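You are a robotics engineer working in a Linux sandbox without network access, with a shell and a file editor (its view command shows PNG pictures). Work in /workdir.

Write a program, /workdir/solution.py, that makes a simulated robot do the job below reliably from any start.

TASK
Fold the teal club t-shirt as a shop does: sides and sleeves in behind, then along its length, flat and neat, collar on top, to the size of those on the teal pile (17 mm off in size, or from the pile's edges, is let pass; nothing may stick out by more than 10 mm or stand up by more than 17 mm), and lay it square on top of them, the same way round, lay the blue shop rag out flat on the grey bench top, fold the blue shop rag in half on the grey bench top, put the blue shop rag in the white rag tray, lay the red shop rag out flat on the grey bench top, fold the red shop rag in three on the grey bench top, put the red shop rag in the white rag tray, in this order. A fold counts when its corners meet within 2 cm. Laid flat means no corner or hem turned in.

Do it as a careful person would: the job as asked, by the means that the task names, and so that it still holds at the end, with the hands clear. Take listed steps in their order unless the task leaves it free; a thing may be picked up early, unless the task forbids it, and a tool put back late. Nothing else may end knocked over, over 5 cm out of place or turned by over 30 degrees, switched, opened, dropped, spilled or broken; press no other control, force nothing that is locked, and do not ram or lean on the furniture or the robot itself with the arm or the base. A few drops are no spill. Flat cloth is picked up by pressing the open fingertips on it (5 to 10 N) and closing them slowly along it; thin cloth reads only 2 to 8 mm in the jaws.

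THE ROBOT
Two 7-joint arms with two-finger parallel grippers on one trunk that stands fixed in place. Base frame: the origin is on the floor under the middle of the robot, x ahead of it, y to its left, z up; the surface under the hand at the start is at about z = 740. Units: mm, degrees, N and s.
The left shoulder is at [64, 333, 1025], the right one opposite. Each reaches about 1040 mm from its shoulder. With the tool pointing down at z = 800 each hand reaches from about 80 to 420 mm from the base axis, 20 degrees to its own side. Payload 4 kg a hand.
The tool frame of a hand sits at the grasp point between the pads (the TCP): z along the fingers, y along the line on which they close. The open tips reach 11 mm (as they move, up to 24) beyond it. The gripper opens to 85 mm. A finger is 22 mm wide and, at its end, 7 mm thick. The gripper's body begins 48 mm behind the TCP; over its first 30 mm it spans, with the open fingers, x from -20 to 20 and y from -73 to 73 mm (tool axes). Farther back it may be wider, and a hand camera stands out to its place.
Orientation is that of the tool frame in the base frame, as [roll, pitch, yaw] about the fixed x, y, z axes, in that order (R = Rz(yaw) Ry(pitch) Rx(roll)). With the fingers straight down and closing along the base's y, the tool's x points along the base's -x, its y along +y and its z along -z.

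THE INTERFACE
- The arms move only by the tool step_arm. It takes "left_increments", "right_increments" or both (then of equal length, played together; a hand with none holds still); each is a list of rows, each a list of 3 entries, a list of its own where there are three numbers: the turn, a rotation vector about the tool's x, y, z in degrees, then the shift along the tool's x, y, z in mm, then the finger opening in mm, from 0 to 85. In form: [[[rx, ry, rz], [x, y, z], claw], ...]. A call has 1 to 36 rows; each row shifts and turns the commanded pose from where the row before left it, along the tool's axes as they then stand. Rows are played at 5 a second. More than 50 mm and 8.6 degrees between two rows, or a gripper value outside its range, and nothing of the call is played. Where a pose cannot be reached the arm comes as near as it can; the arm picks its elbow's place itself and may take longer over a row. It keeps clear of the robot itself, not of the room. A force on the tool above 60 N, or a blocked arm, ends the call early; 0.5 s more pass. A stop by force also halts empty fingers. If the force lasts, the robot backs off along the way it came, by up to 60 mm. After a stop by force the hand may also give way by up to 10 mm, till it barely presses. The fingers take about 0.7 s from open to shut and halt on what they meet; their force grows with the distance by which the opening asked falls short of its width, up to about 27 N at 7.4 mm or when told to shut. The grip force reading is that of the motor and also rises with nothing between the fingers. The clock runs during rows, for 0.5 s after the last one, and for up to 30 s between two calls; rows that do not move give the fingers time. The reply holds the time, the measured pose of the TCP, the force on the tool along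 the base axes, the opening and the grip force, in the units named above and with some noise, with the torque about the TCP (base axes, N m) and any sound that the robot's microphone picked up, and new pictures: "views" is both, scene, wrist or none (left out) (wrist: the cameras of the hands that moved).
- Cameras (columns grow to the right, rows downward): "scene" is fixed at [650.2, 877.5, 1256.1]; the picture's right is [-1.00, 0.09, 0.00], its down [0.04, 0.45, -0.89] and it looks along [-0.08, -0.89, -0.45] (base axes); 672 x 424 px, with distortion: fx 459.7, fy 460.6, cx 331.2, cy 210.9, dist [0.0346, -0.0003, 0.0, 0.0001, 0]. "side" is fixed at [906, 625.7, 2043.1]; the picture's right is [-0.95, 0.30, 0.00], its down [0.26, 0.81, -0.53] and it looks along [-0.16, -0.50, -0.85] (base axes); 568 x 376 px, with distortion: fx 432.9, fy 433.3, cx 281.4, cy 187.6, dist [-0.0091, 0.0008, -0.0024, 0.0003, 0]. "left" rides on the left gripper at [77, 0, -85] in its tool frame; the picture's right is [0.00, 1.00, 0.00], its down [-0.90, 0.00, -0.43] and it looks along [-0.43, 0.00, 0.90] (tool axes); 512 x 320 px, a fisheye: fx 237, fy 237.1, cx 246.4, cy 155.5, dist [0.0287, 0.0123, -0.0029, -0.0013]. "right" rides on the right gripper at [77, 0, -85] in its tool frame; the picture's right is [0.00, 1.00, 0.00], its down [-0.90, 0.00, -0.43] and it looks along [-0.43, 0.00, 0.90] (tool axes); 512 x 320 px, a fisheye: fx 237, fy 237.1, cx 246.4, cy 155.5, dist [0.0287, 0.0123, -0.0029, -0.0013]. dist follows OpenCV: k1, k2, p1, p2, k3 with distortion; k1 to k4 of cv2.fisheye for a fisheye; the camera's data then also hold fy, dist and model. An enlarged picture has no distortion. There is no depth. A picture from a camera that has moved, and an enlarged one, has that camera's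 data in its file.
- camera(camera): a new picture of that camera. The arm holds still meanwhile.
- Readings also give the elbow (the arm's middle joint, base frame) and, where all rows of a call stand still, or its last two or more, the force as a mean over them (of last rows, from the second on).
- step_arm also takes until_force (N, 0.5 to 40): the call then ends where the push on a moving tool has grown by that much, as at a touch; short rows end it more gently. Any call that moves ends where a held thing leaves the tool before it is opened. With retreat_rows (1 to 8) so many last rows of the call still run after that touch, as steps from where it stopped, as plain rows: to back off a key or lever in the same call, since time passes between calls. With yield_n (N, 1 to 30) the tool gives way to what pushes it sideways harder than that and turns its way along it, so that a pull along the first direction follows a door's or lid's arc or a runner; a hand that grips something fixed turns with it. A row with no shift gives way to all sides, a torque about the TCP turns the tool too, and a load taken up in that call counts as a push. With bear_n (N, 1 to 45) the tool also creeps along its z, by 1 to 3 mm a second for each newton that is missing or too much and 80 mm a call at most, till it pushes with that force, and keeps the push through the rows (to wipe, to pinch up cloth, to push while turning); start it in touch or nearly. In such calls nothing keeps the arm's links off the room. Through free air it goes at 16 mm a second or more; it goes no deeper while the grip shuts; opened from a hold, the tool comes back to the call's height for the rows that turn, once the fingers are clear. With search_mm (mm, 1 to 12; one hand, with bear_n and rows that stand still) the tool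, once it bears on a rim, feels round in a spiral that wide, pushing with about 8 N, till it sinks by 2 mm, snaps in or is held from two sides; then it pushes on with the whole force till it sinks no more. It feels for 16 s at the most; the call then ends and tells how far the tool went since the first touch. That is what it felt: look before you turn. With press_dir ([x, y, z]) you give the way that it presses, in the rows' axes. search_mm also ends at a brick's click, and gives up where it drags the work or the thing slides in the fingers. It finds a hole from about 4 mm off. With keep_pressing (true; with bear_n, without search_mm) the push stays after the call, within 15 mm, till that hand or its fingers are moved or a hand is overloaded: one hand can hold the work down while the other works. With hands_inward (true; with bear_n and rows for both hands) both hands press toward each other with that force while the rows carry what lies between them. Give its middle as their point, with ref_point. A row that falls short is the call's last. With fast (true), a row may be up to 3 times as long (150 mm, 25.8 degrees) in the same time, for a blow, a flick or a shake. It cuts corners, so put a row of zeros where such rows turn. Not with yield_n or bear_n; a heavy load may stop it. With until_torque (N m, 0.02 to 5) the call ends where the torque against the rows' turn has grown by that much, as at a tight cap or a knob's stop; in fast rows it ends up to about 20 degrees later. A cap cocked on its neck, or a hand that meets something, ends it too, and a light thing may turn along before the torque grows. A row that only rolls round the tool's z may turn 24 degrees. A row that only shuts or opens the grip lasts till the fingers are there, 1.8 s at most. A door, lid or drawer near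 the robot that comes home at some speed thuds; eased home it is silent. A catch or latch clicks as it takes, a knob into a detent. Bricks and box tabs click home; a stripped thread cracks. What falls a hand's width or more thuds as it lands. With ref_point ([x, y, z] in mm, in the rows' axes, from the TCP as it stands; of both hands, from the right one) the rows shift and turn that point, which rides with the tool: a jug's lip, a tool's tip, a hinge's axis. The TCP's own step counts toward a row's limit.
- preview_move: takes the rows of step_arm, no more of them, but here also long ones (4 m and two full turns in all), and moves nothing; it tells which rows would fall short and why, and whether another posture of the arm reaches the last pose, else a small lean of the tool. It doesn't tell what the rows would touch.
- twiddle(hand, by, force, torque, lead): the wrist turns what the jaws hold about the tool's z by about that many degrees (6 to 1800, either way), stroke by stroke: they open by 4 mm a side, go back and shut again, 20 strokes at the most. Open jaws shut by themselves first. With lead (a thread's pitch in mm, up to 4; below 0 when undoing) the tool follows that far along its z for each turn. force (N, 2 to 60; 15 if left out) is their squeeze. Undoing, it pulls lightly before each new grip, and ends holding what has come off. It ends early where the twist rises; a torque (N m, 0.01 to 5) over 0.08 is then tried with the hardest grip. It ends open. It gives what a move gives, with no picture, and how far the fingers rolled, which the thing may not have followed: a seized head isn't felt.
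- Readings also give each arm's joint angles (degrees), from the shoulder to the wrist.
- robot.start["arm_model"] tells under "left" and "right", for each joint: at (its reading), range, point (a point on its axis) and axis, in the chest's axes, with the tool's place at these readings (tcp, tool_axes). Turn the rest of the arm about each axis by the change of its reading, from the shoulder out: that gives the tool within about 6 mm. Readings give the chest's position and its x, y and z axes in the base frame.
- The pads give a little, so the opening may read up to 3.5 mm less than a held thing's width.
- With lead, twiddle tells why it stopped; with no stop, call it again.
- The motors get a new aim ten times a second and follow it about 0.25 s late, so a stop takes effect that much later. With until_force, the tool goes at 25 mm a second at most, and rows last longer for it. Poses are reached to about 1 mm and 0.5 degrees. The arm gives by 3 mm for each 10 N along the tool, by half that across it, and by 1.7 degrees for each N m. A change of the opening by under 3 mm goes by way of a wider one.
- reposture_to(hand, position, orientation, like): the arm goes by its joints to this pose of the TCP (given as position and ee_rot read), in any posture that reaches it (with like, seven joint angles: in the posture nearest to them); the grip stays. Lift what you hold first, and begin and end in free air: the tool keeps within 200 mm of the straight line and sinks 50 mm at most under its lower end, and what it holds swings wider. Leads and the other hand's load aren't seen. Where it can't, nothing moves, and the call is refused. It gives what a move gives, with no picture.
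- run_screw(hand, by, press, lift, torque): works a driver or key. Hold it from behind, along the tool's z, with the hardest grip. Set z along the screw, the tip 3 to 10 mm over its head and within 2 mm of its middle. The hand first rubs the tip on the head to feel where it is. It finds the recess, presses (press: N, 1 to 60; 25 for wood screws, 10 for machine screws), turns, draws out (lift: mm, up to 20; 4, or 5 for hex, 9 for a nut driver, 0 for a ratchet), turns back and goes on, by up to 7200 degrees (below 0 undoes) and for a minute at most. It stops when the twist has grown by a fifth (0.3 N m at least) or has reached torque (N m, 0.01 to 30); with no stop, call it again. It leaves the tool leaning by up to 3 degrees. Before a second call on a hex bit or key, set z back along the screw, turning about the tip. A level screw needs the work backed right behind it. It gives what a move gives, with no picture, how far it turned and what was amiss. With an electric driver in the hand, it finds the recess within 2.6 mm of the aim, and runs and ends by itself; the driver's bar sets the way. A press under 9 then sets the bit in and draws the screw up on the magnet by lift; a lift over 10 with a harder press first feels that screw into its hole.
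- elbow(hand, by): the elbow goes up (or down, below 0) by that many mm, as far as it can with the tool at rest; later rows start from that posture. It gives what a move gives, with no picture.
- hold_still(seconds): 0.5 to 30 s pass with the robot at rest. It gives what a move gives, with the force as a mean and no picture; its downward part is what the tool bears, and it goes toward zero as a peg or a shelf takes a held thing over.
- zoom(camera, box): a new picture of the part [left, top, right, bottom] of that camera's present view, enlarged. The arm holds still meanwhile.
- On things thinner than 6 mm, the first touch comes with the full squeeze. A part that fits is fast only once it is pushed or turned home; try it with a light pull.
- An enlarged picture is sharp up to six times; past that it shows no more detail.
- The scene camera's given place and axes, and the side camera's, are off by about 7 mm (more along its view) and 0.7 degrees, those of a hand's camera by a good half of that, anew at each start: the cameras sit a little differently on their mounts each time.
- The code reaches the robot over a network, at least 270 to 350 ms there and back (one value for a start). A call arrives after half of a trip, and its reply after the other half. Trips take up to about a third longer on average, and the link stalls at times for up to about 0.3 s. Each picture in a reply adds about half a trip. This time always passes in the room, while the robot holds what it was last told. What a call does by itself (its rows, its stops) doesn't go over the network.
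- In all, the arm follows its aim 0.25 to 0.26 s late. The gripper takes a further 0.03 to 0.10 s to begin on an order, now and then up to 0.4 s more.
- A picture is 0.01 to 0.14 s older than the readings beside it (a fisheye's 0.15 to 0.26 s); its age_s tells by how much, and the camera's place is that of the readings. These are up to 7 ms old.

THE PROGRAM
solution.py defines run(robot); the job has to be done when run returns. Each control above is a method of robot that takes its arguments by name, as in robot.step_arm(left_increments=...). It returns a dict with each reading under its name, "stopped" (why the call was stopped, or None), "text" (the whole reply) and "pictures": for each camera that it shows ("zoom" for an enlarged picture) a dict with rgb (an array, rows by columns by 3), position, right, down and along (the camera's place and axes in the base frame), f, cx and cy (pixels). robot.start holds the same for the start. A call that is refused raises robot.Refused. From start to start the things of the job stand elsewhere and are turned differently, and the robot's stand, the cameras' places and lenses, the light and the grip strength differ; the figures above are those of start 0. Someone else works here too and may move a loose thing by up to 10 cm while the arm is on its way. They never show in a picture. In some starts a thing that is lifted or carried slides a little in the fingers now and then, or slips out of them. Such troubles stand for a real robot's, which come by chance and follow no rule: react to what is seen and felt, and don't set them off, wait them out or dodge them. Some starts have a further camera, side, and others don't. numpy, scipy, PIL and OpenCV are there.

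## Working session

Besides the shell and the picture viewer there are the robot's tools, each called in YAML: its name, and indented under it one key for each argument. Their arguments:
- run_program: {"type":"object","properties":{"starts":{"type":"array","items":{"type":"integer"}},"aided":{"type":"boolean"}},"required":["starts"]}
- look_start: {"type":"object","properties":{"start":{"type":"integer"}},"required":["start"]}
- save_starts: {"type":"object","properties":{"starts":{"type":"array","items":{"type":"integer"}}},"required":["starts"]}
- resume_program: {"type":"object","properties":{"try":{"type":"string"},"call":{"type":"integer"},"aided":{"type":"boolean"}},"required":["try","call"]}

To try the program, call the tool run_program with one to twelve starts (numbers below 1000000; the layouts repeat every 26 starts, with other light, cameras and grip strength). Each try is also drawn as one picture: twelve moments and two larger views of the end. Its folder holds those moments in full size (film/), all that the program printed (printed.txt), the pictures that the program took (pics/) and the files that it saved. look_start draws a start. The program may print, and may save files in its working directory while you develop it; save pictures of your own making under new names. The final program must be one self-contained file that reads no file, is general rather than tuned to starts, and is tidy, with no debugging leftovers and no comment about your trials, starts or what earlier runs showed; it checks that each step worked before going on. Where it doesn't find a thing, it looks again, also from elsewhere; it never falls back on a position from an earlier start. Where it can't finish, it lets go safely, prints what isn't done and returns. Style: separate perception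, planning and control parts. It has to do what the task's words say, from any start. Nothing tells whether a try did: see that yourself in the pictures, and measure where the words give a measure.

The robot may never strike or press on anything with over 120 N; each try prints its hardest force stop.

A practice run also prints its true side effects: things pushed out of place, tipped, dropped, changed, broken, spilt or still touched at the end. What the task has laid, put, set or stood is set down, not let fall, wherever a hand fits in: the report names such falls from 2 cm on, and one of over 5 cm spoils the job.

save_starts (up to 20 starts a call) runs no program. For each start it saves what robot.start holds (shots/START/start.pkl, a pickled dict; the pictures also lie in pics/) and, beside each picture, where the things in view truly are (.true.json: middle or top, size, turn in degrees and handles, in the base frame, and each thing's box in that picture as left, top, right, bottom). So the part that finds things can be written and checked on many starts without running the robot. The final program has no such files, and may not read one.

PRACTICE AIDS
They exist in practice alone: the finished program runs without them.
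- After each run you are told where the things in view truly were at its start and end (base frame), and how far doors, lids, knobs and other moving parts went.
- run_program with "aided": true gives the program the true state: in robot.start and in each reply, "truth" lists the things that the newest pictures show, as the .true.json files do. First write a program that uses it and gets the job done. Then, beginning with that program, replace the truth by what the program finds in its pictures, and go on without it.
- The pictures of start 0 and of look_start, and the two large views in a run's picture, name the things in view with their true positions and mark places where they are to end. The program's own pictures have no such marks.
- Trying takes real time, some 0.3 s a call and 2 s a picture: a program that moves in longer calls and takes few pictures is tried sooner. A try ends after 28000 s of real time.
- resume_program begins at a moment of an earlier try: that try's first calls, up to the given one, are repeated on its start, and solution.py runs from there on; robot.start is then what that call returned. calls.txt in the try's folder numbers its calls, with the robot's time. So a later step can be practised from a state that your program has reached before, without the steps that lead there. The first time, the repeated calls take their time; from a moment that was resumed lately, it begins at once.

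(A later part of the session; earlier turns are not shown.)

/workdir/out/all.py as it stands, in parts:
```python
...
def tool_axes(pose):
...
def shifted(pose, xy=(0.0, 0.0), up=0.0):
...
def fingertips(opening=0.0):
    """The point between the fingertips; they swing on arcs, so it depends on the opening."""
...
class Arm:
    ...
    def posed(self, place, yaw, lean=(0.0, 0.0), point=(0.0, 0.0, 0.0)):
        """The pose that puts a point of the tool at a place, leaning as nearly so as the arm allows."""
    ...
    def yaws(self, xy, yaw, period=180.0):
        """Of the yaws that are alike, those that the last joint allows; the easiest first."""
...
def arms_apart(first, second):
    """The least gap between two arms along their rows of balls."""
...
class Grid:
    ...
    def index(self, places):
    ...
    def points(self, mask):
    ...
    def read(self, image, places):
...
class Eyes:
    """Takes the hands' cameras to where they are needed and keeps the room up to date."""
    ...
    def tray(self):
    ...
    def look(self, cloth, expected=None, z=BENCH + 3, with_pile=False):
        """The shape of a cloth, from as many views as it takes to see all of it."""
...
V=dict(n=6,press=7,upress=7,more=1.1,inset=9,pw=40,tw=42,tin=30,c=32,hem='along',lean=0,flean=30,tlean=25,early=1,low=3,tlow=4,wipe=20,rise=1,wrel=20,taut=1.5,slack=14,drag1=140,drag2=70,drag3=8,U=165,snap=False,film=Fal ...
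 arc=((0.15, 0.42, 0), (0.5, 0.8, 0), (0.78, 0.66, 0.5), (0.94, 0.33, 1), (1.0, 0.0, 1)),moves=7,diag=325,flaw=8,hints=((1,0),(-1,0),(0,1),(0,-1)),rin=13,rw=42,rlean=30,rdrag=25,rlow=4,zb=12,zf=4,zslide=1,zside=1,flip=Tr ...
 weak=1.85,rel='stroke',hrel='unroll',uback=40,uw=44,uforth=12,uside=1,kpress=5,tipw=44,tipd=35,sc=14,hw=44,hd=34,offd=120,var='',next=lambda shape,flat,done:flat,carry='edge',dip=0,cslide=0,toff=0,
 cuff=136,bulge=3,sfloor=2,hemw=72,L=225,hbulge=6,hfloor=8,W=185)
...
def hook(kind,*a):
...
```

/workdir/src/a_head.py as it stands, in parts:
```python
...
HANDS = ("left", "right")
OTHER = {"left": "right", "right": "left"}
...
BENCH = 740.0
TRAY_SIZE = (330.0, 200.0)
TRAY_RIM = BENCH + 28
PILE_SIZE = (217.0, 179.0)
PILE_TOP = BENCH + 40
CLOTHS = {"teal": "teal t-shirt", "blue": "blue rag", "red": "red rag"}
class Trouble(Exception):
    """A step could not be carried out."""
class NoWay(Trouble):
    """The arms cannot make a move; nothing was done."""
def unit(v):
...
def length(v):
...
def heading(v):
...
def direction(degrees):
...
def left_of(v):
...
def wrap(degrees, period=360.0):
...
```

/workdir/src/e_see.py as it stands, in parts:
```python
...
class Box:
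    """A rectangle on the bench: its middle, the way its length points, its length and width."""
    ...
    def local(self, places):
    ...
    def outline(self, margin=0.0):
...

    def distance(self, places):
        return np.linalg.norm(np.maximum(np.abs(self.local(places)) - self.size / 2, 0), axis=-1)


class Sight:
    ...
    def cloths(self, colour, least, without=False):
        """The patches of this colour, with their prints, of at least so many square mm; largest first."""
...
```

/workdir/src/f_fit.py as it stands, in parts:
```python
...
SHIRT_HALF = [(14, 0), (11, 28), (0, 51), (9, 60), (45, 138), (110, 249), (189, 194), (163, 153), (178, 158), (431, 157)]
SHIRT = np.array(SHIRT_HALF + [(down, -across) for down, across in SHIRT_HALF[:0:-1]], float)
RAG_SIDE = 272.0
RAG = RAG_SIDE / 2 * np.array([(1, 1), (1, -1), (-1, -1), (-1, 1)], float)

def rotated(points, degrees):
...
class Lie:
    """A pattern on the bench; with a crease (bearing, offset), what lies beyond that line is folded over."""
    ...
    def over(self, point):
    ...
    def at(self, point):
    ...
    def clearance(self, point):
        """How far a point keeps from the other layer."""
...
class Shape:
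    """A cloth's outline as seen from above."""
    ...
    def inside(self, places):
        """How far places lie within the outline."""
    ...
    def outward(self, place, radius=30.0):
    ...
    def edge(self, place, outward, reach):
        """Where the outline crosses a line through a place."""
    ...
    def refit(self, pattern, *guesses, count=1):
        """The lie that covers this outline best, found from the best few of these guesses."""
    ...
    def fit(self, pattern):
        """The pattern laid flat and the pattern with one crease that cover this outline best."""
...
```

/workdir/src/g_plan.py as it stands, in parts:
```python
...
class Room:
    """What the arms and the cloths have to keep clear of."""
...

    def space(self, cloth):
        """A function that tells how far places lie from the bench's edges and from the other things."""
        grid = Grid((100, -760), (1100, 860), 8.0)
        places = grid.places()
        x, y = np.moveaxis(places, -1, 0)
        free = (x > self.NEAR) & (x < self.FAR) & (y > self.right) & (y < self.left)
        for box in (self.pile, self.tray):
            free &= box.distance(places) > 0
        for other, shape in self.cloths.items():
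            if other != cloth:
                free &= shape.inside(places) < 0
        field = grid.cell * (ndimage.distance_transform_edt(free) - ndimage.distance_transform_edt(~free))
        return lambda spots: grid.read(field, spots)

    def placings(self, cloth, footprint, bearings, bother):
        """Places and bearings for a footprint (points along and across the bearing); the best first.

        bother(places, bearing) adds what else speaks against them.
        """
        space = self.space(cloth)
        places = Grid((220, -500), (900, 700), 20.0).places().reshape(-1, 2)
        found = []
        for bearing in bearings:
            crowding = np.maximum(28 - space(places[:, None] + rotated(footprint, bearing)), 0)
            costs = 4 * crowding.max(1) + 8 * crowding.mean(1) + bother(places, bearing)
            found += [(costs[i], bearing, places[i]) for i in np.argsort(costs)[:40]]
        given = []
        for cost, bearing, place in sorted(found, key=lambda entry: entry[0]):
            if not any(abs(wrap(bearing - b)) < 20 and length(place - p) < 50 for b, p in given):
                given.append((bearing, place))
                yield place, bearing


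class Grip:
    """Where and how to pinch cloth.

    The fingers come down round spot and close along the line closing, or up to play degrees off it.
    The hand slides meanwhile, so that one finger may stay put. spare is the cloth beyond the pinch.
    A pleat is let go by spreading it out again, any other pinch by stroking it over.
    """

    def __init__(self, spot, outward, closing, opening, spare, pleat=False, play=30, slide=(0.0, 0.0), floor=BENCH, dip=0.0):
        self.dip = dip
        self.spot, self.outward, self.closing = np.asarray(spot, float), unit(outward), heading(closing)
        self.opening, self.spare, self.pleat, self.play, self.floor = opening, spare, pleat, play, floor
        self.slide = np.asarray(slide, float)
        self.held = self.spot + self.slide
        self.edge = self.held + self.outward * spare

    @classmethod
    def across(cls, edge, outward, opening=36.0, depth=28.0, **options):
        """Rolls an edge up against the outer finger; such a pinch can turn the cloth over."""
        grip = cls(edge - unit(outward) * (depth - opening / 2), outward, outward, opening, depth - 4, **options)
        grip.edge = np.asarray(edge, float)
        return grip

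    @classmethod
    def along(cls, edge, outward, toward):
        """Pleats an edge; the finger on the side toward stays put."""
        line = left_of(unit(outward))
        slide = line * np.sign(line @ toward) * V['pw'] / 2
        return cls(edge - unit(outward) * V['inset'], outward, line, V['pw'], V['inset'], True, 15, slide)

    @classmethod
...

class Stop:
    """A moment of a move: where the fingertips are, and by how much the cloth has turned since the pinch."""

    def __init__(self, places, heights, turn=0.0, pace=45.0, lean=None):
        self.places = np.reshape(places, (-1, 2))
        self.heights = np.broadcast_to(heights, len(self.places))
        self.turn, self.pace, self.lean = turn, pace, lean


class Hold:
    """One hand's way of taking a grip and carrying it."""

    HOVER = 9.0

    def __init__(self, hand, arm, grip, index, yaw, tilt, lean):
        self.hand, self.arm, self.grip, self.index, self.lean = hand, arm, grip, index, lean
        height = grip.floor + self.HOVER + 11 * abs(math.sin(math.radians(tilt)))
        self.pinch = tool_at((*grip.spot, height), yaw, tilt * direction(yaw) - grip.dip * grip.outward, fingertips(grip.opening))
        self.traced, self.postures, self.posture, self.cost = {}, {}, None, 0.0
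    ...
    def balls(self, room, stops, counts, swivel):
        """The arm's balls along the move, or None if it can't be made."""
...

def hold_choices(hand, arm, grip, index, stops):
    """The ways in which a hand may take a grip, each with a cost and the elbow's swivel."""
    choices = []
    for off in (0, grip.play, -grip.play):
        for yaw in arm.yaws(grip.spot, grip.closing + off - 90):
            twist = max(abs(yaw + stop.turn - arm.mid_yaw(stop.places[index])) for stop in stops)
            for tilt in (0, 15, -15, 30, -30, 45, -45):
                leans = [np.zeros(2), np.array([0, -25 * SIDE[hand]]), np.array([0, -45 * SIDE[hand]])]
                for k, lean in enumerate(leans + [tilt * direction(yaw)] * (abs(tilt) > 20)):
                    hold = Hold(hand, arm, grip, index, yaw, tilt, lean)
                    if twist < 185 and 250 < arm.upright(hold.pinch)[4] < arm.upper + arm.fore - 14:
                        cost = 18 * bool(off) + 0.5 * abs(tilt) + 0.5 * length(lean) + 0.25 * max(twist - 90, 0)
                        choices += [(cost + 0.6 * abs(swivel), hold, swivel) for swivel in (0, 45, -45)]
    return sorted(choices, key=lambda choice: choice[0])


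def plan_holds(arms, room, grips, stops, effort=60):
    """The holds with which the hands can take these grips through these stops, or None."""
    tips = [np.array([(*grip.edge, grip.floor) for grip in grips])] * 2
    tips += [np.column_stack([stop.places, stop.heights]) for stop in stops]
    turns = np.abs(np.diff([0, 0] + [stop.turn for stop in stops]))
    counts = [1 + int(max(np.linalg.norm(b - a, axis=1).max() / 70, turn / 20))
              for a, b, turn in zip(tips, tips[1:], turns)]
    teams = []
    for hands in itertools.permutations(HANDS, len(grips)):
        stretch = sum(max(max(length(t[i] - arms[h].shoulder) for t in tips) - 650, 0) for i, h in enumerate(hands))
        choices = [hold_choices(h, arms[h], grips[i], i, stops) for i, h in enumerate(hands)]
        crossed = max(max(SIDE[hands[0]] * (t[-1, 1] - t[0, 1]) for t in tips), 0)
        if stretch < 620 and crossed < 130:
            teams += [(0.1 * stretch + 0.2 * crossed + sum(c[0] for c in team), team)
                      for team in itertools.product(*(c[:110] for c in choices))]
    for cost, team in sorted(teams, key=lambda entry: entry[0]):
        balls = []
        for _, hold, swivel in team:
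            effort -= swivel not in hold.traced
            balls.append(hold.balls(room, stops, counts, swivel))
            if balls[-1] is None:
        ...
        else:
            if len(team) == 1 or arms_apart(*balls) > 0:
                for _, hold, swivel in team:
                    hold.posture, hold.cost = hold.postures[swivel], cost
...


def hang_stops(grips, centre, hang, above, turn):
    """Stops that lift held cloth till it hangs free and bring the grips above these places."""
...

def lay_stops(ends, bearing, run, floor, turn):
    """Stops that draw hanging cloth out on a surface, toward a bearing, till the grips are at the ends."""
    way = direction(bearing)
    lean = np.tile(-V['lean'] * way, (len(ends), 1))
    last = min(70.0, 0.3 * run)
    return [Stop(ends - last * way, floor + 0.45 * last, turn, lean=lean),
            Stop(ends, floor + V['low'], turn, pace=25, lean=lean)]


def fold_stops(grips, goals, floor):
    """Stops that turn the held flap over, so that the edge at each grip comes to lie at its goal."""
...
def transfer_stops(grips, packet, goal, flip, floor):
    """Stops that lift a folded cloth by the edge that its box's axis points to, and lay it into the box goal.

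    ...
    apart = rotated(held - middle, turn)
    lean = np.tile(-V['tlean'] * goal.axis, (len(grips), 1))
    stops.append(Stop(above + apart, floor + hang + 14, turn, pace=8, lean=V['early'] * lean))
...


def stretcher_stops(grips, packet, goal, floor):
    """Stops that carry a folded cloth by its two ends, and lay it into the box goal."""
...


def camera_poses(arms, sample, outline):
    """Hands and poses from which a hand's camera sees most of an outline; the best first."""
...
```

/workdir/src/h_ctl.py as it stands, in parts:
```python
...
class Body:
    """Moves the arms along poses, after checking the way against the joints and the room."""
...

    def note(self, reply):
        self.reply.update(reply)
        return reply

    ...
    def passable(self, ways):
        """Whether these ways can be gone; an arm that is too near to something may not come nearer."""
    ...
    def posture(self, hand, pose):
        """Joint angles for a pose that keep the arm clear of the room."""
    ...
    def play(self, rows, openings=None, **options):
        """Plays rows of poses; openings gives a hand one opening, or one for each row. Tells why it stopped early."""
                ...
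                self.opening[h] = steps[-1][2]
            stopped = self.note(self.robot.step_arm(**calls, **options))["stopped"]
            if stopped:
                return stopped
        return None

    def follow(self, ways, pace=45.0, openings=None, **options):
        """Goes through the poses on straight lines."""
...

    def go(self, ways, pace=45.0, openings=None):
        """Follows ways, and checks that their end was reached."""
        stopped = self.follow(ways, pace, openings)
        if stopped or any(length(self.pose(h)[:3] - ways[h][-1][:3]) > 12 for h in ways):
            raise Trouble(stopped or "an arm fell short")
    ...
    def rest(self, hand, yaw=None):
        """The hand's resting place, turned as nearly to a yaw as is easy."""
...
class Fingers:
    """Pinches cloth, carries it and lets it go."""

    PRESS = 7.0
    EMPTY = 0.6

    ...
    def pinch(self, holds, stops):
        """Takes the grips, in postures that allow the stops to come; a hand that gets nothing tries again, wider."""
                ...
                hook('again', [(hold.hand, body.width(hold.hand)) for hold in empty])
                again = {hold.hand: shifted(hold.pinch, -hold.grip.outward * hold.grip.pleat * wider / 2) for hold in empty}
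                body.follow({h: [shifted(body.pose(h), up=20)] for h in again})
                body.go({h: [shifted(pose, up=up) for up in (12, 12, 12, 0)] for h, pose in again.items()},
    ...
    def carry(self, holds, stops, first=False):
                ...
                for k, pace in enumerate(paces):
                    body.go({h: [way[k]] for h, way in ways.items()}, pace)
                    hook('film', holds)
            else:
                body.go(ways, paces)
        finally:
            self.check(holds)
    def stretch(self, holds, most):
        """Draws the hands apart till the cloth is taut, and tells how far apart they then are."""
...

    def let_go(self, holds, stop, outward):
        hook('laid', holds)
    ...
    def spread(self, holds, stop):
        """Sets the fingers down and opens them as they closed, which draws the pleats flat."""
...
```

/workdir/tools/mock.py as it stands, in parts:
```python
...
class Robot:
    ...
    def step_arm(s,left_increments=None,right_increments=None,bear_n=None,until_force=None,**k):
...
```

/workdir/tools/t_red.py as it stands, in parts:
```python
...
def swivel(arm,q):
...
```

View /workdir/out/c.png

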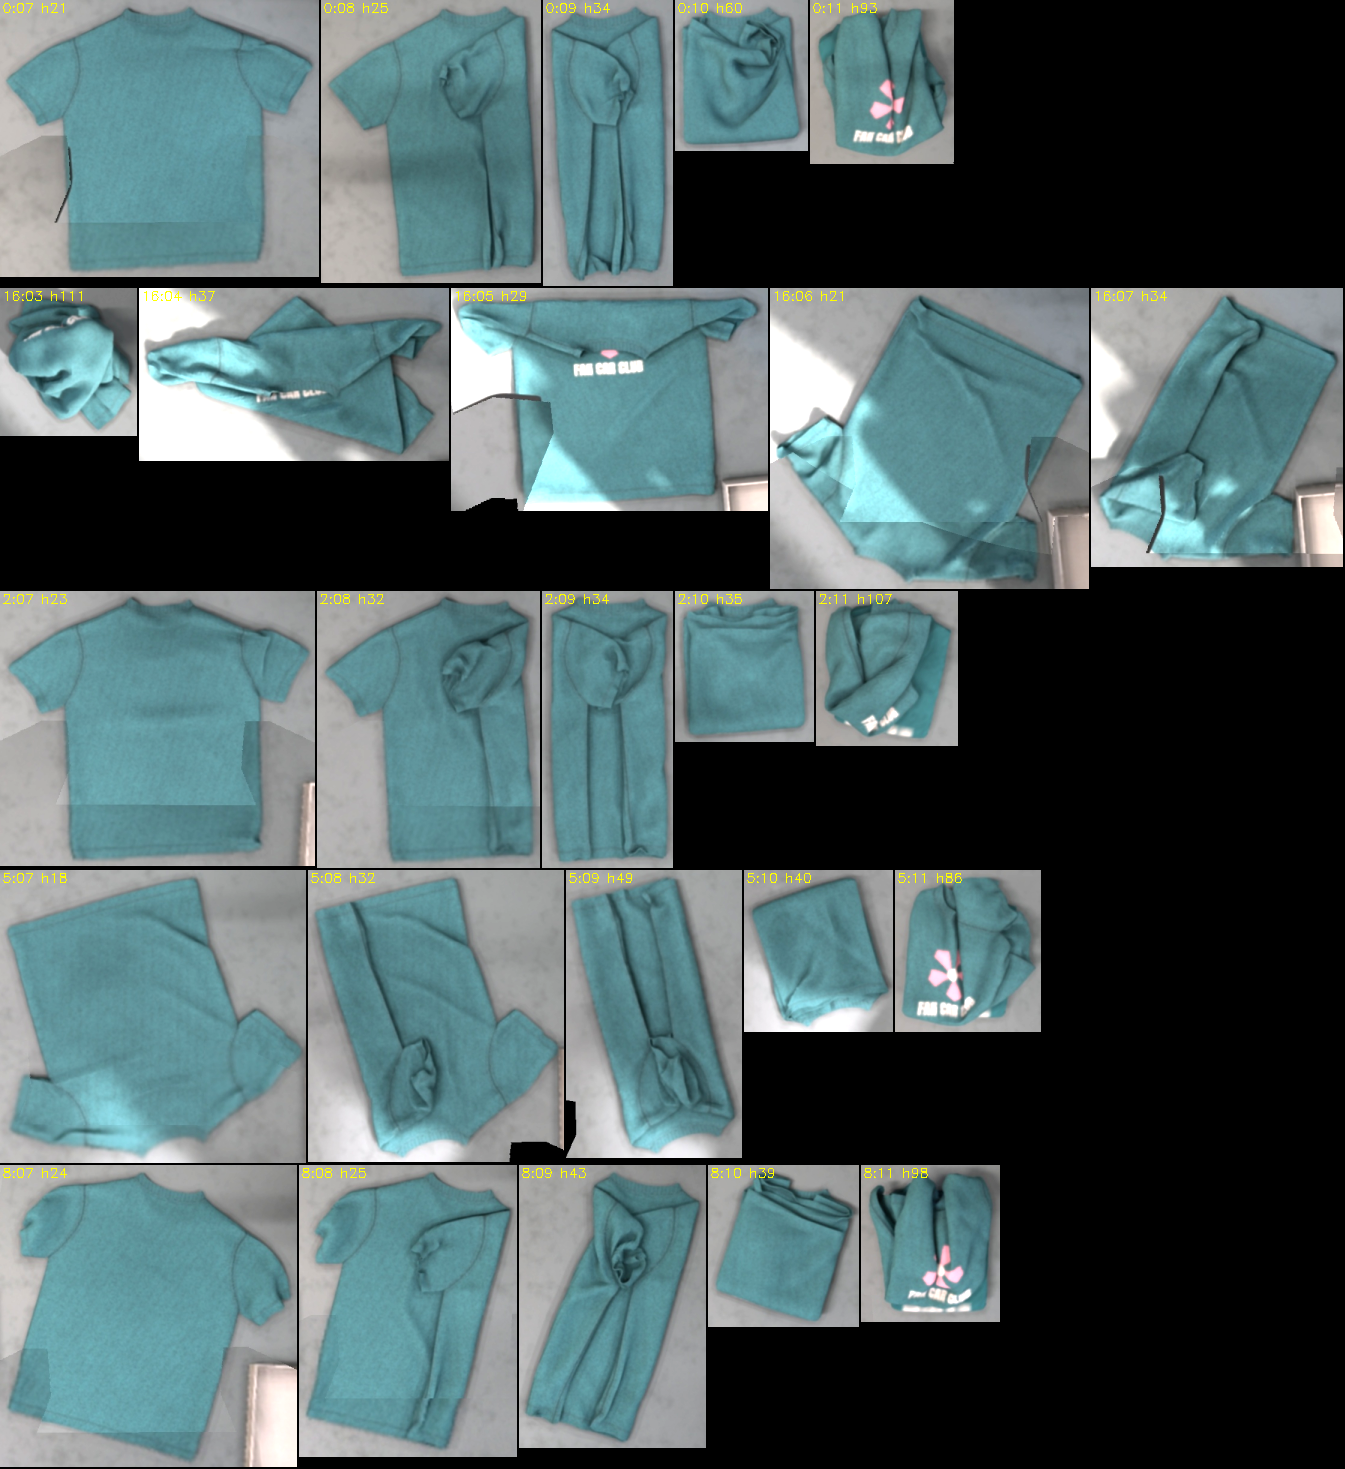

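```bash
cd /workdir; mkdir -p old/src021; cp src/*.py old/src021/
python3 - <<'E'
import re
p='src/g_plan.py';s=open(p).read()
# finger clearance
s=s.replace('''    def space(self, cloth):
''','''    def finger_gap(self, spots, floor):
        """How far fingertips at these places keep from the tray's rim and from the sides of the pile."""
        off_rim = np.abs((np.abs(self.tray.local(spots)) - self.tray.size / 2 + 2).max(-1)).min() - 2
        return off_rim if floor >= PILE_TOP else min(off_rim, self.pile.distance(spots).min() - 6)

    def floor_at(self, place):
        """The height of what lies under a place."""
        if self.pile.distance(place) == 0:
            return PILE_TOP
        return TRAY_FLOOR if self.tray.distance(place) == 0 else BENCH

    def space(self, cloth):
''')
s=s.replace('''                yield place, bearing
''','''                yield place, bearing, cost
''').replace('"""Places and bearings for a footprint (points along and across the bearing); the best first.','"""Places, bearings and costs for a footprint (points along and across the bearing); the best first.')
a=s.index('class Grip:');b=s.index('class Stop:')
s=s[:a]+'''class Grip:
    """Where and how to pinch cloth.

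    The fingers come down round spot and close along outward, or up to play degrees off it. The hand
    slides meanwhile, so that one finger may stay put. spare is the cloth beyond the pinch.
    """

    def __init__(self, spot, outward, opening, spare, play=30, slide=0.0, floor=BENCH, dip=0.0):
        self.spot, self.outward = np.asarray(spot, float), unit(outward)
        self.opening, self.spare, self.play, self.floor, self.dip = opening, spare, play, floor, dip
        self.slide = -slide * opening / 2 * self.outward
        self.held = self.spot + self.slide
        self.edge = self.held + self.outward * spare

    @classmethod
    def across(cls, edge, outward, opening, depth, **options):
        """Rolls an edge up against the outer finger; the inner one comes down so deep within the cloth."""
        grip = cls(edge - unit(outward) * (depth - opening / 2), outward, opening, depth - 4, **options)
        grip.edge = np.asarray(edge, float)
        return grip


'''+s[b:]
s=s.replace('''class Hold:
''','''class Move:
    """Grips, the stops that they go through, and how they let go.

    At the end the held edges face along ways, and the fingers go on that way by stroke. An edge that
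    was turned over is stroked flat; any other is unrolled. result is where the cloth should then lie.
    """

    def __init__(self, grips, stops, ways, stroke, unroll=False, result=None):
        self.grips, self.stops, self.stroke, self.unroll, self.result = grips, stops, stroke, unroll, result
        self.ways = np.broadcast_to(ways, (len(grips), 2))
        self.back = (max(grip.spare for grip in grips) + V['uback']) * unroll
        self.opening = self.back + 4 if unroll else V['wrel']

    def finger_gap(self, room):
        """How far the fingers keep from the tray and the pile as they let go."""
        first, last = (-self.back, self.stroke + self.opening) if self.unroll else (
            -self.opening / 2, self.stroke + self.opening / 2)
        end = self.stops[-1]
        return min(room.finger_gap(finger_track(place, way, first, last), end.heights[0])
                   for place, way in zip(end.places, self.ways))


def finger_track(place, way, first, last):
    """Points of the patch that fingers cover, from first to last along a way."""
    along, across = np.meshgrid(np.linspace(first - 7, last + 7, 15), (-11, 0, 11))
    return place + along[..., None] * way + across[..., None] * left_of(way)


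class Hold:
''')
s=s.replace('''def hold_choices(hand, arm, grip, index, stops):
    """The ways in which a hand may take a grip, each with a cost and the elbow's swivel."""
    choices = []
    for off in (0, grip.play, -grip.play):
        for yaw in arm.yaws(grip.spot, grip.closing + off - 90):
''','''def hold_choices(hand, arm, room, grip, index, stops):
    """The ways in which a hand may take a grip, each with a cost and the elbow's swivel."""
    choices = []
    for off in (0, grip.play, -grip.play):
        closing = rotated(grip.outward, off)
        if room.finger_gap(finger_track(grip.spot, closing, -grip.opening / 2, grip.opening / 2), grip.floor) < 7:
            continue
        for yaw in arm.yaws(grip.spot, heading(closing) - 90):
''')
s=s.replace('''def plan_holds(arms, room, grips, stops, effort=60):
    """The holds with which the hands can take these grips through these stops, or None."""''','''def plan_holds(arms, resting, room, grips, stops, effort=60):
    """The holds with which the hands can take these grips through these stops, or None.

    resting holds the balls of each arm when it is out of the way.
    """''')
s=s.replace("hold_choices(h, arms[h], grips[i], i, stops)","hold_choices(h, arms[h], room, grips[i], i, stops)")
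s=s.replace('''            if len(team) == 1 or arms_apart(*balls) > 0:
''','''            if arms_apart(balls[0], balls[1] if len(team) == 2 else resting[OTHER[team[0][1].hand]]) > 0:
''')
a=s.index('def stretcher_stops');b=s.index('def camera_poses')
s=s[:a]+s[b:]
s=s.replace('''    way = direction(bearing)
    lean = np.tile(-V['lean'] * way, (len(ends), 1))
    last = min(70.0, 0.3 * run)
    return [Stop(ends - last * way, floor + 0.45 * last, turn, lean=lean),
            Stop(ends, floor + V['low'], turn, pace=25, lean=lean)]
''','''    last = min(70.0, 0.3 * run)
    return [Stop(ends - last * direction(bearing), BENCH + 0.45 * last, turn), Stop(ends, BENCH + 3, turn, pace=25)]
''').replace("def lay_stops(ends, bearing, run, floor, turn):","def lay_stops(ends, bearing, run, turn):").replace("out on a surface,","out on the bench,")
s=s.replace("    lean = np.tile(-V['tlean'] * goal.axis, (len(grips), 1))","    lean = np.tile(-V['tlean'] * flip * goal.axis, (len(grips), 1))")
open(p,'w').write(s)

p='src/a_head.py';s=open(p).read()
s=s.replace("TRAY_RIM = BENCH + 28\n","TRAY_FLOOR = BENCH + 4\nTRAY_RIM = BENCH + 28\n");open(p,'w').write(s)

p='src/h_ctl.py';s=open(p).read()
s=s.replace('''    def note(self, reply):
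''','''    def resting(self):
        """The balls of each arm at its resting place."""
        return {h: self.arms[h].balls(self.posture(h, self.rest(h))) for h in HANDS}

    def note(self, reply):
''')
s=s.replace('''            stopped = self.note(self.robot.step_arm(**calls, **options))["stopped"]
''','''            try:
                stopped = self.note(self.robot.step_arm(**calls, **options))["stopped"]
            except self.robot.Refused as refusal:
                stopped = str(refusal) or "a move was refused"
''')
s=s.replace('''    def go(self, ways, pace=45.0, openings=None):''','''    def go(self, ways, pace=45.0, openings=None, within=12.0):''').replace("ways[h][-1][:3]) > 12 for h in ways)","ways[h][-1][:3]) > within for h in ways)")
s=s.replace('''                again = {hold.hand: shifted(hold.pinch, -hold.grip.outward * hold.grip.pleat * wider / 2) for hold in empty}
''','''                again = {hold.hand: hold.pinch for hold in empty}
''')
s=s.replace("body.go({h: [way[k]] for h, way in ways.items()}, pace)","body.go({h: [way[k]] for h, way in ways.items()}, pace, within=30)").replace("                body.go(ways, paces)\n","                body.go(ways, paces, within=30)\n")
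a=s.index('    def let_go(');
s=s[:a]+'''    def let_go(self, holds, move):
        hook('laid', holds)
        (self.unroll if move.unroll else self.stroke)(holds, move)
        hook('released', holds)

    def stroke(self, holds, move):
        """Opens the fingers and strokes the edge of the cloth outward as they leave it."""
        body = self.body
        path = [(0, 0)] * 2 + [(move.stroke * k / 3, V['rise'] * k / 3) for k in (1, 2, 3)] * (move.stroke > 0)
        path += [(move.stroke, 16), (move.stroke, 56)]
        body.play({hold.hand: [shifted(body.pose(hold.hand), out * way, up) for out, up in path]
                   for hold, way in zip(holds, move.ways)}, {hold.hand: move.opening for hold in holds})

    def unroll(self, holds, move):
        """Sets the fingers down, draws the cloth back with the inner one till its edge lies flat, and forward again."""
        body = self.body
        rows, openings = {}, {}
        for hold, way in zip(holds, move.ways):
            pose, out = body.pose(hold.hand), rotated(hold.grip.outward, move.stops[-1].turn)
            jaws = unit(tool_axes(pose)[:2, 1])
            jaws *= np.sign(jaws @ out)
            back = -move.back * out
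            path = [(np.array([0.3 * (k % 2), 0]), 0) for k in range(3)]
            path += [(back * k / 5, move.opening * k / 5) for k in range(1, 6)]
            path += [(back + (move.stroke * way - back) * k / 5, move.opening) for k in range(6)]
            rows[hold.hand] = [shifted(pose, inner + jaws * opening / 2, -2) for inner, opening in path]
            openings[hold.hand] = np.array([opening for _, opening in path], float)
        if body.play(rows, openings, bear_n=V['kpress']):
            body.play({h: [body.pose(h)] * 3 for h in rows}, dict.fromkeys(rows, move.opening))
        body.follow({h: [shifted(body.pose(h), up=45)] for h in rows})

    def put_down(self):
        """Lowers whatever the hands still hold, over the middle of the bench if they can, and opens them."""
        body, room = self.body, self.body.room
        shut = [h for h in HANDS if body.opening[h] < 1]
        full = [h for h in shut if body.width(h) > self.EMPTY]
        if not shut:
            return
        tips = {h: body.tip(h) for h in shut}
        if full and max(tips[h][2] for h in full) > BENCH + 60:
            middle = np.mean([tips[h][:2] for h in full], axis=0)
            for share in (1, 0.5, 0):
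                shift, ways = share * (np.clip(middle, (480, -60), (620, 160)) - middle), {}
                for h, tip in tips.items():
                    place = tip[:2] + shift
                    near = min(box.distance(place) for box in (room.pile, room.tray)) < 50
                    low = (PILE_TOP + 15 if near else BENCH + 20) + 130 * (h not in full)
                    ways[h] = [body.arms[h].posed((*place, z), body.pose(h)[3], point=fingertips()) for z in (tip[2], low)]
                if body.passable(ways):
                    body.follow(ways)
                    break
        body.play({h: [shifted(body.pose(h), up=up) for up in (0, 0, 15, 45)] for h in shut}, dict.fromkeys(shut, 34))
'''
s=s.replace("    PRESS = 7.0\n","")
open(p,'w').write(s)
E
cat > src/j_moves.py <<'E'


# ======================================================================================
# The job
# ======================================================================================

def outline_points(polygon, step=40.0):
    """Points along a polygon's sides."""
    return np.concatenate([np.linspace(a, b, 1 + int(length(b - a) / step), endpoint=False)
                           for a, b in zip(polygon, np.roll(polygon, -1, 0))])


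def cover_points(polygon):
    """Points along a polygon's sides, and a few within."""
    rim = outline_points(polygon)
    return np.concatenate([rim, (rim[::3] + rim.mean(0)) / 2])


def within_reach(place):
    return np.clip(place, (270, -420), (790, 560))


class Worker:
    """The moves that the job is made of. Each returns where the cloth should then lie."""

    def __init__(self, robot):
        self.room = Room()
        self.body = Body(robot, self.room)
        self.eyes = Eyes(self.body)
        self.fingers = Fingers(self.body)

    def holds(self, move):
        if move.finger_gap(self.room) < 4:
            return None
        return plan_holds(self.body.arms, self.body.resting(), self.room, move.grips, move.stops)

    def take(self, name, moves):
        """Pinches the cloth for the first of these moves that the arms allow."""
        for move in moves:
            holds = self.holds(move)
            if holds:
                hook('plan', name, move.grips, holds, move.stops)
                with contextlib.suppress(NoWay):
                    self.fingers.pinch(holds, move.stops)
                    return holds, move
        raise NoWay(f"the hands cannot {name}")

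    def move(self, name, moves):
        holds, move = self.take(name, moves)
        self.fingers.carry(holds, move.stops, first=True)
        self.fingers.let_go(holds, move)
        return move.result

    def draw_out(self, cloth, shape, grips, hang, home, bearings):
        """Lifts a cloth by the first of these grips that a hand can take, and lays it down drawn out long."""
        footprint = cover_points(np.array([(0, 30), (0, -30), (-hang / 2, -110), (-hang, -80), (-hang, 80), (-hang / 2, 110)]))

        def bother(places, bearing):
            return 0.3 * np.linalg.norm(places - direction(bearing) * hang / 2 - home, axis=1)

        def moves():
            placings = list(itertools.islice(self.room.placings(cloth, footprint, bearings, bother), 8))
            for some in (placings[:4], placings[4:]):
                for grip, (end, bearing, _) in itertools.product(grips, some):
                    above = within_reach(end - direction(bearing) * (hang + V['drag1']))
                    stops = hang_stops([grip], shape.centre, hang + grip.floor - BENCH, above[None], 0)
                    stops += lay_stops(end[None], bearing, length(end - above), 0)
                    yield Move([grip], stops, direction(bearing), 20, result=(end + rotated(footprint, bearing), end))

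        return self.move(f"draw the {CLOTHS[cloth]} out", moves())

    def lay_out(self, cloth, shape, grips, footprint, home, lead=None, wanted=None, targets=None, span=None, unroll=False):
        """Lifts a cloth by two grips, draws it taut and lays it down with the grips ahead.

        The footprint is the cloth as it should lie behind the grips. lead is the way that the cloth
        must go, as it lies now, for the right face to come up, and wanted is the best bearing.
        targets, if given, are the only places and bearings to choose from.
        """
        hang, middle = -footprint[:, 0].min(), (footprint.min(0) + footprint.max(0)) / 2
        gap = grips[0].held - grips[1].held
        line, span, footprint = unit(gap), span or length(gap), cover_points(footprint)

        def turn_for(bearing):
            if lead is None:
                return wrap(bearing - heading(left_of(line)), 180)
            return wrap(bearing - heading(left_of(line) * np.sign(left_of(line) @ lead)))

        def bother(places, bearing):
            behind = places - direction(bearing) * (hang + 20)
            askew = abs(wrap(bearing, 180)) * 0.8 if wanted is None else abs(wrap(bearing - wanted)) * 1.5
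            return (0.3 * np.linalg.norm(places + rotated(middle, bearing) - home, axis=1) + askew
                    + 0.6 * np.linalg.norm(behind - within_reach(behind), axis=1)
                    + 0.6 * np.linalg.norm(places - np.clip(places, (300, -300), (680, 330)), axis=1)
                    + 4 * max(abs(turn_for(bearing)) - 100, 0))

        def planned(end, bearing, width):
            turn, way = turn_for(bearing), direction(bearing)
            above = within_reach(end - way * (hang + V['drag2']))
            apart = np.outer((0.5, -0.5), rotated(line, turn))
            stops = hang_stops(grips, shape.centre, hang, above + apart * min(span - 8, length(gap) + 30), turn)
            stops += [Stop(above + apart * width, stops[-1].heights, turn)]
            stops += lay_stops(end + apart * width, bearing, length(end - above), turn)
            return Move(grips, stops, [unit(way + side) for side in apart], V['uforth'] if unroll else V['wipe'], unroll, (end, bearing))

        if not self.holds(Move(grips, [Stop([grip.held for grip in grips], PILE_TOP + 60)], line, 0)):
            targets = []
        elif targets is None:
            targets = itertools.islice(self.room.placings(cloth, footprint, range(0, 360, 15), bother), 10)
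        holds, move = self.take(f"lay the {CLOTHS[cloth]} out", (
            planned(end, bearing, span) for end, bearing, *_ in targets if abs(turn_for(bearing)) < 135))
        end, bearing = move.result
        self.fingers.carry(holds, move.stops[:-3], first=True)
        width = self.fingers.stretch(holds, span + 70) - V['slack']
        hook('span', span, width)
        move = planned(end, bearing, width)
        self.fingers.carry(holds, move.stops[-3:])
        self.fingers.let_go(holds, move)
        return end + rotated(footprint, bearing)
E
cat > src/k_job.py <<'E'


def farthest_tips(shape, place, count=4):
    """The outline's tips that lie farthest from a place, well apart from each other."""
    tips = []
    for point in shape.rim[np.argsort(-np.linalg.norm(shape.rim - place, axis=1))]:
        if len(tips) < count and all(length(point - tip) > 70 for tip in tips):
            tips.append(point)
    return tips


def two_ends(shape):
    first = farthest_tips(shape, shape.centre, 1)[0]
    second = farthest_tips(shape, first, 1)[0]
    return farthest_tips(shape, second, 1)[0], second


def tip_grip(shape, tip):
    return Grip.across(tip, shape.outward(tip), 44, 35, play=45)


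def middle_grips(shape, room):
    """Grips on the middle of a cloth, for when no tip of it can be had."""
    spot = shape.points[shape.inside(shape.points).argmax()]
    return [Grip(spot, direction(angle), 50, 25, play=45, floor=room.floor_at(spot)) for angle in (0, 90)]


def is_free(shape, lie, point):
    """Whether a point of the pattern's outline shows where it should, clear of the other layer."""
    return lie.clearance(point) > 12 and abs(shape.inside(lie.at(point))) < 28


def as_planned(place, outward, reach):
    """Stands in for Shape.edge where a move is only thought through."""
    return place


def shoulder(across):
    half = np.array(SHIRT_HALF[3:6], float)
    return np.array([np.interp(abs(across), half[:, 1], half[:, 0]), across])


def side_fold(edge, lie, side, crease, outward):
    """Folds one side of the shirt, with its sleeve, in over the line through crease."""
    grips = [Grip.across(edge(lie.spread((down, side * across)), outward, 50), outward, V['sw'], V['sd'], play=25)
             for down, across in ((V['cuff'], 231), (V['hemd'], 157))]
    goals = [grip.edge - 2 * ((grip.edge - crease) @ outward + V['bulge']) * outward for grip in grips]
    return Move(grips, fold_stops(grips, goals, BENCH + V['sfloor']), -outward, V['swipe'])


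def hem_fold(edge, strip):
    """Folds the hem of the strip, whose axis points to the collar, up toward the collar."""
    crease = strip.at(strip.size[0] / 2 - V['L'], 0)
    grips = [Grip.across(edge(strip.at(-strip.size[0] / 2, across), -strip.axis, 30), -strip.axis, V['mw'], V['md'], play=25)
             for across in (V['hemw'], -V['hemw'])]
    goals = [grip.edge + 2 * ((crease - grip.edge) @ strip.axis - V['hbulge']) * strip.axis for grip in grips]
    return Move(grips, fold_stops(grips, goals, BENCH + V['hfloor']), strip.axis, V['mwipe'])


def pile_transfer(edge, packet, pile):
    """Lifts the packet by the fold that its axis points to, and lays it on the pile, turned over."""
    grips = [Grip.across(edge(packet.at(packet.size[0] / 2, across), packet.axis, 25), packet.axis, V['pw'], V['pd'], play=20)
             for across in (V['ps'], -V['ps'])]
    goal = Box(pile.at(V['pback'], 0), -pile.axis, packet.size)
    return Move(grips, transfer_stops(grips, packet, goal, True, PILE_TOP + V['pfloor']), goal.axis, V['pwipe'], result=goal)


class ShirtWork:
    """Lays the shirt flat, face down; folds it; and turns it over onto the pile."""

    HOME = np.array([520.0, 20.0])

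    def __init__(self, worker):
        self.worker, self.eyes, self.room = worker, worker.eyes, worker.room
        self.cloth, self.name = "teal", CLOTHS["teal"]
        self.lies = None

    def clear_pile(self):
        """Takes any rag that lies on the pile or against it out of the way."""
        for cloth in ("blue", "red"):
            for _ in range(4):
                shape = self.room.cloths.get(cloth)
                if shape and self.room.pile.distance(shape.rim).min() > 45:
                    break
                shape = self.eyes.look(cloth)
                grips = [tip_grip(shape, tip) for tip in farthest_tips(shape, self.room.pile.centre)
                         if self.room.pile.distance(tip) > 45]
                expected = None
                try:
                    expected, _ = self.worker.draw_out(cloth, shape, grips + middle_grips(shape, self.room), 330,
                                                       np.array([800.0, self.room.left - 200]), range(0, 360, 30))
                except Trouble as trouble:
                    hook('trouble', trouble)
                    self.worker.fingers.put_down()
                self.eyes.look(cloth, expected)

    def effort(self, lie):
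        """What it would cost the arms to fold the shirt from where it lies flat; infinite if they cannot."""
        down, half = direction(lie.angle), V['W'] / 2
        moves = [side_fold(as_planned, lie, side, lie.at((0, side * half)), side * left_of(down)) for side in (1, -1)]
        moves += [hem_fold(as_planned, Box(lie.at((SHIRT_LENGTH / 2, 0)), -down, (SHIRT_LENGTH, 2 * half))),
                  pile_transfer(as_planned, Box(lie.at((V['L'] / 2, 0)), down, (V['L'], 2 * half)), self.room.pile)]
        total = 0.0
        for move in moves:
            holds = self.worker.holds(move)
            if not holds:
                return math.inf
            total += holds[0].cost
        return total

    def good_lies(self):
        """The lies of the flat shirt from which all of the folding can be done; the easiest first."""
        def bother(places, bearing):
            middles = places + direction(bearing) * SHIRT_LENGTH / 2
            return (0.3 * np.linalg.norm(middles - self.HOME, axis=1) + 0.5 * abs(bearing)
                    + 0.3 * abs(wrap(bearing - heading(self.room.pile.axis))))

        found = []
        placings = self.room.placings("teal", cover_points((SHIRT - (5, 0)) * (1, 1.08)), range(-75, 76, 15), bother)
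        for origin, angle, cost in itertools.islice(placings, 30):
            lie = Lie(SHIRT, *origin, angle)
            found.append((cost + self.effort(lie), lie))
            if sum(cost < math.inf for cost, _ in found) >= 6:
                break
        hook('lies', [(round(cost, 0), lie.origin.tolist(), lie.angle) for cost, lie in found])
        return [lie for cost, lie in sorted(found, key=lambda entry: entry[0]) if cost < math.inf]

    def flatten(self):
        expected = held = None
        self.lies = self.good_lies()
        for _ in range(V['moves']):
            shape = self.eyes.look("teal", expected)
            flat, creased = shape.fit(SHIRT)
            lie = creased if creased.score > flat.score + 0.035 else flat
            hook('fit', shape, lie, flat, creased)
            hook('gaps', shape.inside(flat.spread(SHIRT[[2, 5, 6, 9, 10, 13, 14, 17]])))
            if flat.score > V['sflat'] and not shape.printed and self.effort(flat) < math.inf:
                return shape, flat
            try:
                expected, held = self.open(shape, lie, held)
            except Trouble as trouble:
                hook('trouble', trouble)
                self.worker.fingers.put_down()
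                expected = held = None
        raise Trouble("the t-shirt does not come to lie flat")

    def lays(self, shape, lie):
        """The ways to lay the shirt out by its shoulders or by the corners of its hem, as arguments of lay_out."""
        shoulders, hems = [shoulder(V['U']), shoulder(-V['U'])], [SHIRT[9], SHIRT[10]]
        for pair, ahead in ((shoulders, -1), (hems, 1)):
            if all(is_free(shape, lie, p) for p in pair) and lie.over(pair[0]) == lie.over(pair[1]):
                face_up = shape.printed == (lie.over(pair[0]) == lie.over((150, 0)))
                ways = [lie.way(p, (ahead, (0.45 if ahead < 0 else 1) * np.sign(p[1]))) for p in pair]
                edges = [(shape.edge if ahead < 0 else shape.tip)(lie.at(p), way, 35) for p, way in zip(pair, ways)]
                line, bearing = pair[0][0] - 20 * ahead, 90 - 90 * ahead
                yield dict(grips=[Grip.across(edge, way, V['lw'], V['ld']) for edge, way in zip(edges, ways)],
                           footprint=(SHIRT * (1, 1.08) - (line, 0)) * ahead, home=self.HOME, wanted=bearing,
                           lead=lie.way(pair[0], (ahead, 0)) * (-1 if face_up else 1), span=2 * pair[0][1] - 20,
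                           unroll=not face_up and V['sunroll'],
                           targets=[(good.at((line, 0)), good.angle + bearing) for good in self.lies])

    def open(self, shape, lie, held):
        """One move toward having the shirt flat, face down and in a good lie; held is where a hand last drew it to."""
        worker = self.worker
        lays = list(self.lays(shape, lie)) if lie.score > 0.82 else []
        for lay in lays + [dict(lay, targets=None) for lay in lays]:
            with contextlib.suppress(NoWay):
                return worker.lay_out("teal", shape, **lay), None
        ends = two_ends(shape)
        if held is not None and length(ends[0] - ends[1]) > 465:
            with contextlib.suppress(NoWay):
                return worker.lay_out("teal", shape, [tip_grip(shape, tip) for tip in ends],
                                      np.array([(0.0, 265), (0, -265), (-300, -150), (-300, 150)]), self.HOME), None
        grips = [tip_grip(shape, tip) for tip in farthest_tips(shape, shape.centre if held is None else held)]
        return worker.draw_out("teal", shape, grips + middle_grips(shape, self.room), 520, self.HOME + (60, 0),
                               (90, 270, 75, 105, 255, 285))

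    def fold(self, shape, lie):
        """Folds the flat shirt; gives its shape and its box, whose axis points away from the collar."""
        worker, out = self.worker, left_of(direction(lie.angle))
        worker.move("fold the first side", [side_fold(shape.edge, lie, 1, lie.at((0, V['W'] / 2 + V['first'])), out)])
        shape = self.eyes.look("teal")
        crease = np.array([shape.edge(lie.at((down, V['W'] / 2 - 10)), out, 40) for down in np.linspace(70, 400, 12)])
        hook('crease', (crease - lie.origin) @ out)
        down = unit(crease[-4:].mean(0) - crease[:4].mean(0))
        moved = shape.refit(SHIRT, [*lie.origin, lie.angle, heading(out), V['W'] / 2])
        hook('fit', shape, moved, lie, moved)
        if moved.score > 0.92 and abs(wrap(moved.angle - lie.angle)) < 15:
            lie = moved
        worker.move("fold the second side", [side_fold(shape.edge, lie, -1, crease.mean(0) - left_of(down) * V['W'], -left_of(down))])
        shape = self.eyes.look("teal", z=BENCH + 6)
        strip = shape.box(-down).reaching(shape.rim)
        hook('box', strip)
        hook('strip', self, shape, strip)
        worker.move("fold the hem up", [hem_fold(shape.edge, strip)])
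        shape = self.eyes.look("teal", z=BENCH + 10)
        packet = shape.box(strip.axis).reaching(shape.rim)
        hook('box', packet)
        return shape, Box(packet.centre, -packet.axis, packet.size)

    def put_away(self, shape, packet):
        pile = self.eyes.pile()
        goal = self.worker.move("put the t-shirt on the pile", [pile_transfer(shape.edge, packet, pile)])
        shape = self.eyes.look("teal", goal.outline(), z=PILE_TOP + 10, with_pile=True)
        box = shape.box(pile.axis).reaching(shape.rim)
        hook('box', box, pile.local(box.centre), wrap(heading(box.axis) - heading(pile.axis)))
        return shape, box
E
python3 - <<'E'
p='/workdir/src/e_see.py';s=open(p).read()
s=s.replace('''    def distance(self, places):
''','''    def reaching(self, points):
        """This box with the end that its axis points to moved out to the farthest of these points."""
        more = self.local(points)[:, 0].max() - self.size[0] / 2
        return Box(self.at(more / 2, 0), self.axis, self.size + (more, 0))

    def distance(self, places):
''');open(p,'w').write(s)
p='/workdir/src/f_fit.py';s=open(p).read()
s=s.replace("RAG_SIDE = 272.0\n","SHIRT_LENGTH = SHIRT[:, 0].max()\nRAG_SIDE = 272.0\n");open(p,'w').write(s)
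E
```

```text
(no output)
```

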